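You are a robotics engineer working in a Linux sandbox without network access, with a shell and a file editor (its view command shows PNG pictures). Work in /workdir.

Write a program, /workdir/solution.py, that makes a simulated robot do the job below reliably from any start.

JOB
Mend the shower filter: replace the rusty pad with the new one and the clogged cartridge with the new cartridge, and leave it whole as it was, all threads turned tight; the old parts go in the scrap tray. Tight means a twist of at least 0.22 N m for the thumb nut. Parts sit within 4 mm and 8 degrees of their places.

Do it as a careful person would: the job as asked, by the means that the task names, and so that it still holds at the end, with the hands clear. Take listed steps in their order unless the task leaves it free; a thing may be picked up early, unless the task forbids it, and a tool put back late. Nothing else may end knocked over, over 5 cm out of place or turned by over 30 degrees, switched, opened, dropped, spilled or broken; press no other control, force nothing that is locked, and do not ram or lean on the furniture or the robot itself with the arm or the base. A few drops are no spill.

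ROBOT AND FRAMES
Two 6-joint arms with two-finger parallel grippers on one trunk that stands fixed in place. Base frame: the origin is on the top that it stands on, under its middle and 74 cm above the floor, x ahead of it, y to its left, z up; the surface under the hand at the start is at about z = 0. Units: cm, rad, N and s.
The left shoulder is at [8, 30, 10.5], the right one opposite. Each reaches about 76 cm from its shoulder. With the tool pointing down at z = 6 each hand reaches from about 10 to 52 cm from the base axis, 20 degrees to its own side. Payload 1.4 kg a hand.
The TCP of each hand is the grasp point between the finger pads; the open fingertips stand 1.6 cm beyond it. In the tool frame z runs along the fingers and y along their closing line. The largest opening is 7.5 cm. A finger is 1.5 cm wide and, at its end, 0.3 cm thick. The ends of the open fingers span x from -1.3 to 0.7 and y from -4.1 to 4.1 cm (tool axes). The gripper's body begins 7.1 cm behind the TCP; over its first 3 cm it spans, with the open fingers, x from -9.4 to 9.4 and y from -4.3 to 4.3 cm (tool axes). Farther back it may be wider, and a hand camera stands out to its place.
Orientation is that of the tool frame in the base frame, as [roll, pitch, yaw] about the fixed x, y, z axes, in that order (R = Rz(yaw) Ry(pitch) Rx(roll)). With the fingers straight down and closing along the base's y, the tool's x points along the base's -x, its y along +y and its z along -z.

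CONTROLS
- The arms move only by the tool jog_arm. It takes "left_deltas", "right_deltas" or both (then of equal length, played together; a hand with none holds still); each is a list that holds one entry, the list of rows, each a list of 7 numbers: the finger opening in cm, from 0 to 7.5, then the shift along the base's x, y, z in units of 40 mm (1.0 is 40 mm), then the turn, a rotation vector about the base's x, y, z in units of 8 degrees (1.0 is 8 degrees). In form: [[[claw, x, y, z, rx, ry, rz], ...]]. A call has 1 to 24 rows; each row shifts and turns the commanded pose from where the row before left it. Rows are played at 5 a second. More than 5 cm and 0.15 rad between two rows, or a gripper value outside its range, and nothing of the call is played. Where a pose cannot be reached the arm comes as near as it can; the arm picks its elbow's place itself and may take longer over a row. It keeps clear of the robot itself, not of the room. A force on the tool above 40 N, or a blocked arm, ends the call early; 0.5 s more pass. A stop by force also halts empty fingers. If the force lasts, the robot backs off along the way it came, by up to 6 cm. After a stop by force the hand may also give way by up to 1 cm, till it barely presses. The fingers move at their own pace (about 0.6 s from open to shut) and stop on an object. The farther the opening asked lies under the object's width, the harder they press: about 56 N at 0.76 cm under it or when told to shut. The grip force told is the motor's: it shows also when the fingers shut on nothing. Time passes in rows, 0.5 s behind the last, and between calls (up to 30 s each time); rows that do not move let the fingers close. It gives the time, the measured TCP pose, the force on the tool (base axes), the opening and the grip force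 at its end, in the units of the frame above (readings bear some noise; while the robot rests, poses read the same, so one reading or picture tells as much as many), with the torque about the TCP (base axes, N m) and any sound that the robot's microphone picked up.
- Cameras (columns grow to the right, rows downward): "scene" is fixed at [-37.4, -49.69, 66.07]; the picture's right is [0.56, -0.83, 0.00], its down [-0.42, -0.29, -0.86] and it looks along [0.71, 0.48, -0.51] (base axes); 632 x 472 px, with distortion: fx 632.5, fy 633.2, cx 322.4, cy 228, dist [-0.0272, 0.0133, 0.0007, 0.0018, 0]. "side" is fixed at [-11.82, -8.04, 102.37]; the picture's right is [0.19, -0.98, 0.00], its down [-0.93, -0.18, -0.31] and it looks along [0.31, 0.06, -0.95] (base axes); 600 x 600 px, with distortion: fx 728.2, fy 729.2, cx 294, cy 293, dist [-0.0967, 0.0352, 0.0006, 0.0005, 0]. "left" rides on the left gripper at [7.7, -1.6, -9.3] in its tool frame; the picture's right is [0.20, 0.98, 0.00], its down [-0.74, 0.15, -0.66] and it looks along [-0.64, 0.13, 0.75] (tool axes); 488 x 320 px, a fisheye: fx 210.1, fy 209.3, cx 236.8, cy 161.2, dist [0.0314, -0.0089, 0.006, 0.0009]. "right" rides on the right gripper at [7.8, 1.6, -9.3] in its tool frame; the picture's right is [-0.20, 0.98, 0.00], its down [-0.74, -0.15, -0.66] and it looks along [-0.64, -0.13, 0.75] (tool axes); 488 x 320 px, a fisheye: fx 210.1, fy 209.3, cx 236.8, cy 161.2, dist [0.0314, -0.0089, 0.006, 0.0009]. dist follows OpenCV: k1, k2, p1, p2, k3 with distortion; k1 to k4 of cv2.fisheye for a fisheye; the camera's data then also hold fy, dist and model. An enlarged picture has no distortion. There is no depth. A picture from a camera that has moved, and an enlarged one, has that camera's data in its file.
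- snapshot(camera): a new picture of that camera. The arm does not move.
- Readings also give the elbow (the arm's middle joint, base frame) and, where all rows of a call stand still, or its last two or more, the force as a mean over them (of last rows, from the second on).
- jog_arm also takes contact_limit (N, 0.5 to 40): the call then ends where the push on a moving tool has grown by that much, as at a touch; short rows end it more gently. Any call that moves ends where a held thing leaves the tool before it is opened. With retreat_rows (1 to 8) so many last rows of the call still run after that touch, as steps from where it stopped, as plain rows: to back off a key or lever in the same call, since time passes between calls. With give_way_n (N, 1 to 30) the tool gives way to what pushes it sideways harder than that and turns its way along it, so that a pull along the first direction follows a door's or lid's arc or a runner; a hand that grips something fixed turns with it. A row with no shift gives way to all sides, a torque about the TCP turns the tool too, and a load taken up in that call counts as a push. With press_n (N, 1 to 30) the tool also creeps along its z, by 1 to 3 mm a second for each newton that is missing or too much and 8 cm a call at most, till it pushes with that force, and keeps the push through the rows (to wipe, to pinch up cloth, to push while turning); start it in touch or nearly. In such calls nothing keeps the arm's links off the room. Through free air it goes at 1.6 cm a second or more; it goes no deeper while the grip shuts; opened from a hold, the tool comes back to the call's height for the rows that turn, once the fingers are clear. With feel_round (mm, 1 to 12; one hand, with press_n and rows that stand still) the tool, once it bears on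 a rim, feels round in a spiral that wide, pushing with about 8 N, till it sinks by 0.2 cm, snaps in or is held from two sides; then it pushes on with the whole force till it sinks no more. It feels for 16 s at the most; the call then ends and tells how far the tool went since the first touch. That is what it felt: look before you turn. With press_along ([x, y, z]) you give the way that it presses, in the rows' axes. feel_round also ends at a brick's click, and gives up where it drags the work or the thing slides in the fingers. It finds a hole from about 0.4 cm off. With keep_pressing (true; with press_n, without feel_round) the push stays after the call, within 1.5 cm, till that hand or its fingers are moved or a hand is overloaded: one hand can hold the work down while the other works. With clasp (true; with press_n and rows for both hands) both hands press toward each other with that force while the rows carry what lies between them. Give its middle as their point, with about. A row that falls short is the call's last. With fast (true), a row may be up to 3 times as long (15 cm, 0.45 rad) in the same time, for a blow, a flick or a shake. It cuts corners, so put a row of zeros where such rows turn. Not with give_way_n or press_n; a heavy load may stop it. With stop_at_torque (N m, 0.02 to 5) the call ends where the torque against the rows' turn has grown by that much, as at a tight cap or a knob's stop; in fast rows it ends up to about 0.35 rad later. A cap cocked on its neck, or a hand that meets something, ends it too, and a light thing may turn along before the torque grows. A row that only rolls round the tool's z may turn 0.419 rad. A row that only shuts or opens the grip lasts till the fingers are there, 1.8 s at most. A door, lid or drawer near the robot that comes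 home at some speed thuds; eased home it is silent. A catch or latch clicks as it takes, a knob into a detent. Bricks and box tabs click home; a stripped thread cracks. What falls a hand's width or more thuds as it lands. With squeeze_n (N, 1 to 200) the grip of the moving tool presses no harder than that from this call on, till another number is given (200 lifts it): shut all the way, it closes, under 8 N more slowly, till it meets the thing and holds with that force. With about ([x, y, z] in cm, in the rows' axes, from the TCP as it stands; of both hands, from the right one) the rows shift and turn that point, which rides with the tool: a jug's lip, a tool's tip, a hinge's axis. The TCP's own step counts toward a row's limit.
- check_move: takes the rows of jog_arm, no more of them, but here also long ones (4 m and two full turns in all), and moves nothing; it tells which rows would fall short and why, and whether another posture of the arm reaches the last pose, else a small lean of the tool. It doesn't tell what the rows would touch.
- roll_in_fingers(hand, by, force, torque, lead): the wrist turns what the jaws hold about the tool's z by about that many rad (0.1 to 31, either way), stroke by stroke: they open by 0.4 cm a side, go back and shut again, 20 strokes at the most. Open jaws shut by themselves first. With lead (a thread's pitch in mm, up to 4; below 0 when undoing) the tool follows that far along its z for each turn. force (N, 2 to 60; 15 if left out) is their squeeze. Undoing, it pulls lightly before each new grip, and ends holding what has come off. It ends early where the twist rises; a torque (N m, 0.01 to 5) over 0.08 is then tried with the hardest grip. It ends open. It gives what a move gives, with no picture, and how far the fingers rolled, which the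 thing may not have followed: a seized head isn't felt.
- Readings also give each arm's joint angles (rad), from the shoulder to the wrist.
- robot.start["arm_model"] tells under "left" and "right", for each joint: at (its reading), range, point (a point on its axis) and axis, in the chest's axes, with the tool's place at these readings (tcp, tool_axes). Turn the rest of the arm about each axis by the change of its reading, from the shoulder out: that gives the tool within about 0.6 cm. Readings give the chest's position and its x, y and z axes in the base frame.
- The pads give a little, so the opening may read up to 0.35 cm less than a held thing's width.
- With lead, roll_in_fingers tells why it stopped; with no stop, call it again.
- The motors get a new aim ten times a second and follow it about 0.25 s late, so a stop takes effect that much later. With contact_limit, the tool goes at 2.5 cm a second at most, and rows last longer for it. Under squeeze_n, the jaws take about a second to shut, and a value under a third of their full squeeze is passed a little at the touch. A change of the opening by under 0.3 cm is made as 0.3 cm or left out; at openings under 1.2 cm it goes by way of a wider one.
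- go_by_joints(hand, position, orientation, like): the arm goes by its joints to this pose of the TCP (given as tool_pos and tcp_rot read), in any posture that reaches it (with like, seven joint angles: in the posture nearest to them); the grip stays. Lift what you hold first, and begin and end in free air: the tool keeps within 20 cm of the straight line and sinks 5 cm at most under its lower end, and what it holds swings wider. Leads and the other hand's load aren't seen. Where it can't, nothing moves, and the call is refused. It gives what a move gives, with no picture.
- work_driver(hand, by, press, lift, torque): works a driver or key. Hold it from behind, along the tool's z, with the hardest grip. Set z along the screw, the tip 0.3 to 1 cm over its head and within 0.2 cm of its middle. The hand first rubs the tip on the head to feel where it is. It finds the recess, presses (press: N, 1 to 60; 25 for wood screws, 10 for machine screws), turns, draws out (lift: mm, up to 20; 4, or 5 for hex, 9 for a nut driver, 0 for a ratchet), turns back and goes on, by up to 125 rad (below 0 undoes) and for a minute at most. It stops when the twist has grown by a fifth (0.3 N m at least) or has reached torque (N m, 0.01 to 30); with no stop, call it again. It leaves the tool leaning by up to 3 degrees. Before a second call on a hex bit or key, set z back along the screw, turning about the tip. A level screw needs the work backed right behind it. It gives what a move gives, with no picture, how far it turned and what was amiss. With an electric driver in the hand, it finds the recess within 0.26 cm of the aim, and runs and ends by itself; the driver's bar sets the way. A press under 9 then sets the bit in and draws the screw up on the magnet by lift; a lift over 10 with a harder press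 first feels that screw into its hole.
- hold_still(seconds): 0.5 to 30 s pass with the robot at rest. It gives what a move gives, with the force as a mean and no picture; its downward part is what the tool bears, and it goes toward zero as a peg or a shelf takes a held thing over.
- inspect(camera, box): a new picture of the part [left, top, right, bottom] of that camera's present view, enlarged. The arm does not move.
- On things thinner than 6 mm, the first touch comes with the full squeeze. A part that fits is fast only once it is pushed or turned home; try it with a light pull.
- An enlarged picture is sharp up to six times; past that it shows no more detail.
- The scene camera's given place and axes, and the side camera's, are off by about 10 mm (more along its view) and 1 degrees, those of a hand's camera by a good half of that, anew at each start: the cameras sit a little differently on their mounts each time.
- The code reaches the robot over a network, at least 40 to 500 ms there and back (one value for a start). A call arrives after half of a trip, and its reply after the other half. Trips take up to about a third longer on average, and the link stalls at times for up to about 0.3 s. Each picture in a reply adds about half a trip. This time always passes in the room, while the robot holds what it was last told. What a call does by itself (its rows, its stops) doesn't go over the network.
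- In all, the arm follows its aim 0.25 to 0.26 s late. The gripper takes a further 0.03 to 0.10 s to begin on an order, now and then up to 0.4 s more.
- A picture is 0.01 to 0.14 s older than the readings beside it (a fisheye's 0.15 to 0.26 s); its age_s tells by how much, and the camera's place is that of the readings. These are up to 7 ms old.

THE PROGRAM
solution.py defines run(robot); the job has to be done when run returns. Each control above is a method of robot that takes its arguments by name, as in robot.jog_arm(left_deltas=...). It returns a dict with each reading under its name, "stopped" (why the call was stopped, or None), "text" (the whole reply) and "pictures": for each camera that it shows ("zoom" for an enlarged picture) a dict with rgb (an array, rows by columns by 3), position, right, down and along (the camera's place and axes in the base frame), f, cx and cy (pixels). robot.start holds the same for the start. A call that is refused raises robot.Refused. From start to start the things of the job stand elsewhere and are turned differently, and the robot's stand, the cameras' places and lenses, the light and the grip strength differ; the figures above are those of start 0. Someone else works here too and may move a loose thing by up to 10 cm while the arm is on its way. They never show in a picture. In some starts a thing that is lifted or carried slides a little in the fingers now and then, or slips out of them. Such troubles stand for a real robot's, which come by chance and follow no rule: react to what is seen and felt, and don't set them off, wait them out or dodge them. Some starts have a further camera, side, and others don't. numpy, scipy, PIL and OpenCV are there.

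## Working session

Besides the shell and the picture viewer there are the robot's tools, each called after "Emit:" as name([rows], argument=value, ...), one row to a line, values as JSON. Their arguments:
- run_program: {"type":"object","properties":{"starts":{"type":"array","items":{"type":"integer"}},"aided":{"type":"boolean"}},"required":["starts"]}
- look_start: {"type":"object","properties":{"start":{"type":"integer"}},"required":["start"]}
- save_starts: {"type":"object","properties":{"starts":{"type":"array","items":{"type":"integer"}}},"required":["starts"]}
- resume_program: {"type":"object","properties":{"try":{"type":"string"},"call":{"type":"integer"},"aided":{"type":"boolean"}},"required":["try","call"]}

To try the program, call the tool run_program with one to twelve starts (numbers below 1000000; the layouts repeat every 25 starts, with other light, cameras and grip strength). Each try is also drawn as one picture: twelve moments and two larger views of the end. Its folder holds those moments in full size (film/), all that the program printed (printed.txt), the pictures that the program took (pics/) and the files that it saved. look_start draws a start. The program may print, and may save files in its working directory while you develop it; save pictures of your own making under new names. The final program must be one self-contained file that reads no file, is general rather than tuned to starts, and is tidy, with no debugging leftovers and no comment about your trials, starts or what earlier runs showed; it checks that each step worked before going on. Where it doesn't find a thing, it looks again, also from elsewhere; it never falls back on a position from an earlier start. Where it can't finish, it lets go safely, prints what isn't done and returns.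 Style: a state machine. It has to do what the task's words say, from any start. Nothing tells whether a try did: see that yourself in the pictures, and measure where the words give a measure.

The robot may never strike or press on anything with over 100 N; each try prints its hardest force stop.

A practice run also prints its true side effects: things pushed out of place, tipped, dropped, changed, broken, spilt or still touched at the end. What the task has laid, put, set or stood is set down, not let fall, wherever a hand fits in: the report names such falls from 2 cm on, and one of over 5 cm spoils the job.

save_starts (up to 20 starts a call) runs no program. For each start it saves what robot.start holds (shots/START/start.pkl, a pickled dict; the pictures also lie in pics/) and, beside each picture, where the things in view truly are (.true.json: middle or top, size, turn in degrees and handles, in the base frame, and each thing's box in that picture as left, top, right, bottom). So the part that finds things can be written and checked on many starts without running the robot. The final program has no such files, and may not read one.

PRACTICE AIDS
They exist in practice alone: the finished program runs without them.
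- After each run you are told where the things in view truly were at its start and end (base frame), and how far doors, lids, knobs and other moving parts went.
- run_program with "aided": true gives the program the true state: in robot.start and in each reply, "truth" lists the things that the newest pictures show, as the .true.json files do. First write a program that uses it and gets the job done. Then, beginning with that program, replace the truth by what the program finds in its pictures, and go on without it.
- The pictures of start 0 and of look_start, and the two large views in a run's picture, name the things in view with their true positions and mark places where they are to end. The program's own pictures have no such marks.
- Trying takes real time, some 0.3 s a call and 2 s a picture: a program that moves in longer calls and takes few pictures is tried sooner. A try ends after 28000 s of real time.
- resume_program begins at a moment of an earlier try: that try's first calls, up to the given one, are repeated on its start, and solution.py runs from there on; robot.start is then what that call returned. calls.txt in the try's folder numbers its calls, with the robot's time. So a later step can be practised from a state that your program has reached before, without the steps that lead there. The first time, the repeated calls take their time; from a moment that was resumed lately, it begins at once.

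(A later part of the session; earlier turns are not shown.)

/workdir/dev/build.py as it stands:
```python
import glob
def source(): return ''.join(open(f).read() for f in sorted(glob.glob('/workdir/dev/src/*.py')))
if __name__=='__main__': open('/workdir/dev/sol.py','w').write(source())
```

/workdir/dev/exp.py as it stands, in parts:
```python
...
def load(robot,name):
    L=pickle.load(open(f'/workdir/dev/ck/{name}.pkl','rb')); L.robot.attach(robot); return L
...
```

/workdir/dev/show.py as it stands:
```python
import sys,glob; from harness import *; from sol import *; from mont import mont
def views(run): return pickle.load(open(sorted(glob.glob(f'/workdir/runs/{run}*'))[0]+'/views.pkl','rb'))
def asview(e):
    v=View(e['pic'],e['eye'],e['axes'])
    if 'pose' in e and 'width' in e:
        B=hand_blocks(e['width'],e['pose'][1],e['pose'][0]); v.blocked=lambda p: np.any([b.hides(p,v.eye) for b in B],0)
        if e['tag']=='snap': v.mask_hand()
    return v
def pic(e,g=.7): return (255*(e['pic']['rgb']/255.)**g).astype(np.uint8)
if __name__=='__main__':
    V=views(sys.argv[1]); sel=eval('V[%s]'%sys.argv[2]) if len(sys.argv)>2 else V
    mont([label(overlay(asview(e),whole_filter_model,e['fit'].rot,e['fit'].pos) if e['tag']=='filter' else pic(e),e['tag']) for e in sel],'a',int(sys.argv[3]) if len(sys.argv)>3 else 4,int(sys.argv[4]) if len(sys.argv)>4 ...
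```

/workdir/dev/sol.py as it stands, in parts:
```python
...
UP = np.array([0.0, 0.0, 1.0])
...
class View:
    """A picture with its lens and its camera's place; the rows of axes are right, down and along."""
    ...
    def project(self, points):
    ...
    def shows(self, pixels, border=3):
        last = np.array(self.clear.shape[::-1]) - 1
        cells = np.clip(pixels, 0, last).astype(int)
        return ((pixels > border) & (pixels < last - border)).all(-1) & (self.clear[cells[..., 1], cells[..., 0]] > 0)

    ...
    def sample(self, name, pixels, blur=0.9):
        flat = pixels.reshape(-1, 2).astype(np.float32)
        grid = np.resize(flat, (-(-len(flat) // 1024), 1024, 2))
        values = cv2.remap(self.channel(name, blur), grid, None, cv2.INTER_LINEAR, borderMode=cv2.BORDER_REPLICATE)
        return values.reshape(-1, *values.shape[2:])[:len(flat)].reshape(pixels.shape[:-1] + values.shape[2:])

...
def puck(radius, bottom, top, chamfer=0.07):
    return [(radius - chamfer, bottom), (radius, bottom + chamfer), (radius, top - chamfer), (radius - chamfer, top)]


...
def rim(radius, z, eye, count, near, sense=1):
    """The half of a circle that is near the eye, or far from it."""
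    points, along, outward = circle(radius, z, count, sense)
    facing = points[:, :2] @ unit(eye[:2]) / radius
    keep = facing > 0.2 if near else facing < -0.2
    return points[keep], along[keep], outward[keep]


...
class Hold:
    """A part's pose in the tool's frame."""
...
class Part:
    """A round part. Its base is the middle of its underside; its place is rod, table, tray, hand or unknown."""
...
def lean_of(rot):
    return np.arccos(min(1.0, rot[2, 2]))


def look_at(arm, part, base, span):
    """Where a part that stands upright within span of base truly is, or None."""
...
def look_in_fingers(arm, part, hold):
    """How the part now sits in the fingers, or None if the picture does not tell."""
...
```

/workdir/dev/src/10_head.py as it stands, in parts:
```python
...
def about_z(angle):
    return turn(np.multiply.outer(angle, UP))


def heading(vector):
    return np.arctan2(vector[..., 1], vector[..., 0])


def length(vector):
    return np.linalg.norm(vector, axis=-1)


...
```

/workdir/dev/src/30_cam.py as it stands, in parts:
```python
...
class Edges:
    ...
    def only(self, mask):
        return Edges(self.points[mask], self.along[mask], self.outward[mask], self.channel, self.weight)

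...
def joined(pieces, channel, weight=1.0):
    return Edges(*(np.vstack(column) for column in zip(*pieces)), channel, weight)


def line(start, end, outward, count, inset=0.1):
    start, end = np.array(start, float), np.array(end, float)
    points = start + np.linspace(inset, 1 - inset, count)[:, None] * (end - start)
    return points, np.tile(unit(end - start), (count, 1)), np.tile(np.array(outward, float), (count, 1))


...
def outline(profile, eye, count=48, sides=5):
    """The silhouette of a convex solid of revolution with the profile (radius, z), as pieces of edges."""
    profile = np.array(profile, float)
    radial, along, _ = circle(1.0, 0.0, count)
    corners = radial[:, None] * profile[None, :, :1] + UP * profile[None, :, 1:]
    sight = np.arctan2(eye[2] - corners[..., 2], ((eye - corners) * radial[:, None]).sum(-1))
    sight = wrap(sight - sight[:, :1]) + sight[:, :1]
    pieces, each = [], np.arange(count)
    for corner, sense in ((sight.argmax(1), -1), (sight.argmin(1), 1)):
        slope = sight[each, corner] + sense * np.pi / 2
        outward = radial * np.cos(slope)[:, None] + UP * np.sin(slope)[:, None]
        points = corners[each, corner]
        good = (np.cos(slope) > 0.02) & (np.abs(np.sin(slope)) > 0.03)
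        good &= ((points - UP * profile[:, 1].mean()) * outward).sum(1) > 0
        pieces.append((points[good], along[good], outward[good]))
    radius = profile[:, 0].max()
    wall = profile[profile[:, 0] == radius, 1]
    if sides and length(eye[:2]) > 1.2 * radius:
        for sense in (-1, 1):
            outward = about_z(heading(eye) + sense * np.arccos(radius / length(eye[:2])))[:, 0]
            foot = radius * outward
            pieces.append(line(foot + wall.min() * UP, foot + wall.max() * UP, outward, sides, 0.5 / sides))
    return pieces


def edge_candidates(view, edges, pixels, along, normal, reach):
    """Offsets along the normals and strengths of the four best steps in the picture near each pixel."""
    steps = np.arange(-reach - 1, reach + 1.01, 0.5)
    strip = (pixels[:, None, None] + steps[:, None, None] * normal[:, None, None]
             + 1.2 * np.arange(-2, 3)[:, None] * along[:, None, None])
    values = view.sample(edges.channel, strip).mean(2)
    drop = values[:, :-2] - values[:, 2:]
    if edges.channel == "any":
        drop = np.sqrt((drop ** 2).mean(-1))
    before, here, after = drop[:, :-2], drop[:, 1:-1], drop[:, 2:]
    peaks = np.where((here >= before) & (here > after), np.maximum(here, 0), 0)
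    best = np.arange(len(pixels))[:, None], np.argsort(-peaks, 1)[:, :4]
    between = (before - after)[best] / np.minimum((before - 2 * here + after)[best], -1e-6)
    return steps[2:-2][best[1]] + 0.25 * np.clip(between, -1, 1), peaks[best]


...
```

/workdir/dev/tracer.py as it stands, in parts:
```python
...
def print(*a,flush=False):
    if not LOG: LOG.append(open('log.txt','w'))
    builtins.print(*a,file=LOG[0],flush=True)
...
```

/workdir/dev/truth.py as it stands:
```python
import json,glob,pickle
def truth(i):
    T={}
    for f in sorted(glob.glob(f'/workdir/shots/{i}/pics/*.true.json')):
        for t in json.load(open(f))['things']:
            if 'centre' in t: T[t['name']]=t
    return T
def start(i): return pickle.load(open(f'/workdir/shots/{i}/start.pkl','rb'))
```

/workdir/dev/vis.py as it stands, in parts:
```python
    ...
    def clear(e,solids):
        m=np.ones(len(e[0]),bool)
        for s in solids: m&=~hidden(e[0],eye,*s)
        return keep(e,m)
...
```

```bash
cd /workdir/dev; python3 - <<'E'
from sol import *
from truth import *
for i in range(40):
    v=View(start(i)['pictures']['scene']); p=v.project(np.mgrid[5:40,-40:40,0:1].reshape(3,-1).T.astype(float)); p=p[v.shows(p)]
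    print(i,np.median(v.sample('any',p),0).astype(int),end='; ')
E
```

```text
0 [99 97 88]; 1 [ 99 106 107]; 2 [102  98  91]; 3 [100  95  85]; 4 [104 110 103]; 5 [ 98 101  95]; 6 [103 110 104]; 7 [109 113 106]; 8 [104 106  97]; 9 [92 94 88]; 10 [107 110 104]; 11 [92 93 86]; 12 [105 106 105]; 13 [ 96 101  96]; 14 [97 98 91]; 15 [ 99 104 102]; 16 [ 99 108 110]; 17 [104  99  87]; 18 [88 83 72]; 19 [102 104  99]; 20 [109 108 100]; 21 [92 92 86]; 22 [120 120 111]; 23 [ 94 100 100]; 24 [94 92 81]; 25 [94 98 94]; 26 [120 123 121]; 27 [111 109 101]; 28 [95 95 88]; 29 [89 95 90]; 30 [106 113 114]; 31 [113 114 105]; 32 [102 113 112]; 33 [125 124 115]; 34 [92 96 93]; 35 [89 86 80]; 36 [90 95 89]; 37 [88 91 86]; 38 [106 107 100]; 39 [95 94 86]; 
```

```bash
cd /workdir/dev; python3 - <<'E'
import re
p='src/30_cam.py'; s=open(p).read()
old=s[s.index("    radius = profile[:, 0].max()\n    wall = profile"):s.index("def edge_candidates")]
new='''    radius = profile[:, 0].max()
    wall = profile[profile[:, 0] == radius, 1]
    return pieces + flanks(radius, wall.min(), wall.max(), eye, sides)


def flanks(radius, bottom, top, eye, count):
    """The two straight sides of an upright cylinder's silhouette."""
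    if not count or length(eye[:2]) < 1.2 * radius:
        return []
    outwards = about_z(heading(eye) + np.array([-1, 1]) * np.arccos(radius / length(eye[:2])))[:, :, 0]
    return [line(radius * out + bottom * UP, radius * out + top * UP, out, count, 0.5 / count) for out in outwards]


'''
s=s.replace(old,new); open(p,'w').write(s)
E
python3 build.py; cat > b4.py <<'E'
from show import *
def new(eye,count=48):
    top = joined(outline(puck(2.55, 0, 10.15), eye, count, 0), "tint")
    wall = joined([rim(2.92, 0, eye, count, True), *flanks(2.88, 1, 9, eye, count // 4)], "dark")
    return [wall, joined([rim(2.55, 0, eye, count, True)], "tint"), top.only(top.points[:, 2] > 5)]
def new2(eye,count=48):
    top = joined(outline(puck(2.55, 0, 10.15), eye, count, 0), "tint")
    wall = joined([rim(2.92, 0, eye, count, True), *flanks(2.88, 1, 9, eye, count // 4)], "dark",.5)
    return [wall, joined([rim(2.55, 0, eye, count, True),*flanks(2.86, 1, 9, eye, count // 4)], "tint"), top.only(top.points[:, 2] > 5)]
class A:
    def __init__(s,e): s.v=asview(e); s.e=e; s.width=e['width']
    def zoom(s,*a): return s.v
    def pose(s): return s.e['pose']
FS=[]; _f=sol.fit_edges
def fe(*a,**k): f=_f(*a,**k); FS.append(f); return f
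sol.fit_edges=fe
for d in sorted(glob.glob('../runs/02[5-9]*')):
    try: V=pickle.load(open(d+'/views.pkl','rb'))
    except Exception: continue
    for i,e in enumerate(V):
        if e['tag'] not in('at filter bell','in filter bell'): continue
        out=[]; t=e['truth'].get('filter bell'); c=np.array(t['centre']) if t else np.zeros(3)
        for m in (bell_model,new,new2):
            part=Part("filter bell", m, 2.9, 10.2, 4.0, 5.5, 25,(),()); FS.clear()
            if e['tag'][:2]=='at': look_at(A(e),part,e['base'],e['span'])
            else: look_in_fingers(A(e),part,Hold(*e['hold']))
            f=max(FS,key=lambda f:f.score); out.append('%.2f/%d %s %.0f'%(f.score,f.count,f.pos+5.1*f.rot[:,2]-c,np.degrees(lean_of(f.rot))))
        print(d[8:],i,e['tag'][:2],'%.0f'%c[2],' | '.join(out))
E
python3 b4.py
```

```text
025_start0 21 in 13 0.81/69 [-1.43  0.24 -0.11] 1 | 0.56/87 [-1.41  0.25 -0.55] 0 | 0.56/99 [-0.98  0.17 -0.59] 9
025_start0 22 at 5 0.71/69 [-1.63  0.18 -0.33] 0 | 0.84/93 [-1.62  0.24 -0.31] 1 | 0.77/117 [-1.65  0.26 -0.29] 0
029_start0 54 in 13 0.86/69 [-1.37  0.08  0.03] 1 | 0.55/86 [-1.42  0.12 -0.01] 3 | 0.58/105 [-1.34  0.06 -0.43] 1
029_start0 55 at 5 0.70/69 [-1.5  -0.05 -0.16] 0 | 0.83/93 [-1.5   0.   -0.14] 0 | 0.79/117 [-1.52  0.02 -0.12] 0
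029_start0 90 at 5 0.67/69 [-1.35 -0.08 -0.04] 0 | 0.85/93 [-1.35 -0.02 -0.02] 0 | 0.83/117 [-1.35 -0.   -0.01] 0
029_start0 91 at 5 0.80/69 [-1.24 -0.08  0.02] 0 | 0.88/93 [-1.24 -0.06  0.02] 1 | 0.81/117 [-1.25 -0.05  0.02] 1
029_start0 92 in 23 0.81/69 [-1.02  0.44  0.04] 2 | 0.50/88 [-0.96  0.44  0.03] 2 | 0.52/104 [-0.73  0.84 -0.4 ] 10
029_start0 93 at 9 0.44/52 [-1.33  0.37  0.17] 1 | 0.75/60 [-1.31  0.39  0.11] 0 | 0.71/84 [-1.32  0.38  0.13] 0
029_start10 70 in 13 0.81/69 [-0.75 -0.25 -0.57] 1 | 0.58/88 [-0.8  -0.25 -0.62] 2 | 0.58/107 [-0.79 -0.25 -0.6 ] 1
029_start10 71 at 5 0.70/69 [-0.69  0.04 -0.47] 1 | 0.82/93 [-0.71 -0.02 -0.44] 1 | 0.74/117 [-0.73 -0.02 -0.43] 1
029_start10 101 at 5 0.68/69 [-0.89  0.01 -0.66] 1 | 0.83/93 [-0.92 -0.04 -0.63] 1 | 0.78/117 [-0.91 -0.05 -0.63] 1
029_start10 102 at 5 0.67/69 [-0.96 -0.19 -0.64] 1 | 0.79/94 [-0.96 -0.23 -0.64] 1 | 0.74/118 [-0.96 -0.24 -0.64] 1
029_start10 103 in 23 0.80/54 [-0.05 -0.09  0.02] 1 | 0.56/89 [-0.11 -0.05  0.04] 1 | 0.60/109 [-0.12 -0.06  0.02] 1
029_start10 104 at 9 0.57/49 [-0.48  0.22  0.49] 1 | 0.69/52 [-0.31 -0.14  0.07] 0 | 0.65/75 [-0.33 -0.1   0.11] 0
029_start2 39 in 12 0.86/69 [1.54 0.08 0.08] 1 | 0.60/93 [1.56 0.15 0.06] 2 | 0.61/114 [1.56 0.14 0.06] 2
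029_start2 40 at 5 0.65/66 [ 1.53 -0.    0.03] 1 | 0.63/93 [1.62 0.01 0.  ] 1 | 0.56/117 [1.61 0.02 0.02] 1
029_start3 45 in 12 0.91/69 [-1.61  0.8  -0.03] 1 | 0.63/87 [-1.65  0.81 -0.05] 1 | 0.46/117 [-1.57  0.79 -0.45] 1
029_start3 46 at 5 0.67/69 [-1.7   0.96 -0.18] 0 | 0.78/93 [-1.73  0.9  -0.16] 0 | 0.74/117 [-1.77  0.9  -0.13] 0
029_start3 83 at 5 0.70/69 [-1.61  0.92 -0.04] 1 | 0.84/93 [-1.62  0.86 -0.03] 0 | 0.78/117 [-1.63  0.86 -0.02] 0
029_start3 84 at 5 0.52/69 [-1.36  0.78 -0.  ] 0 | 0.88/93 [-1.79  0.89  0.05] 0 | 0.81/117 [-1.8   0.89  0.05] 0
029_start3 90 at 5 0.67/67 [-1.34  0.81 -0.01] 0 | 0.81/91 [-1.37  0.75  0.02] 1 | 0.78/115 [-1.34  0.77 -0.01] 0
029_start3 91 at 5 0.74/69 [-1.64  0.91 -0.01] 0 | 0.83/93 [-1.65  0.86 -0.  ] 0 | 0.75/117 [-1.65  0.86 -0.  ] 0
029_start3 92 at 5 0.74/69 [-1.78  0.92  0.06] 0 | 0.86/93 [-1.78  0.89  0.06] 0 | 0.80/117 [-1.79  0.89  0.06] 0
029_start3 93 in 23 0.90/69 [-0.73  0.23 -0.1 ] 2 | 0.66/87 [-0.8   0.23 -0.11] 3 | 0.68/105 [-0.79  0.24 -0.11] 3
029_start3 94 at 9 0.31/55 [-0.82  0.12  0.11] 0 | 0.61/67 [-0.8   0.13  0.1 ] 0 | 0.60/91 [-0.82  0.14  0.14] 0
```

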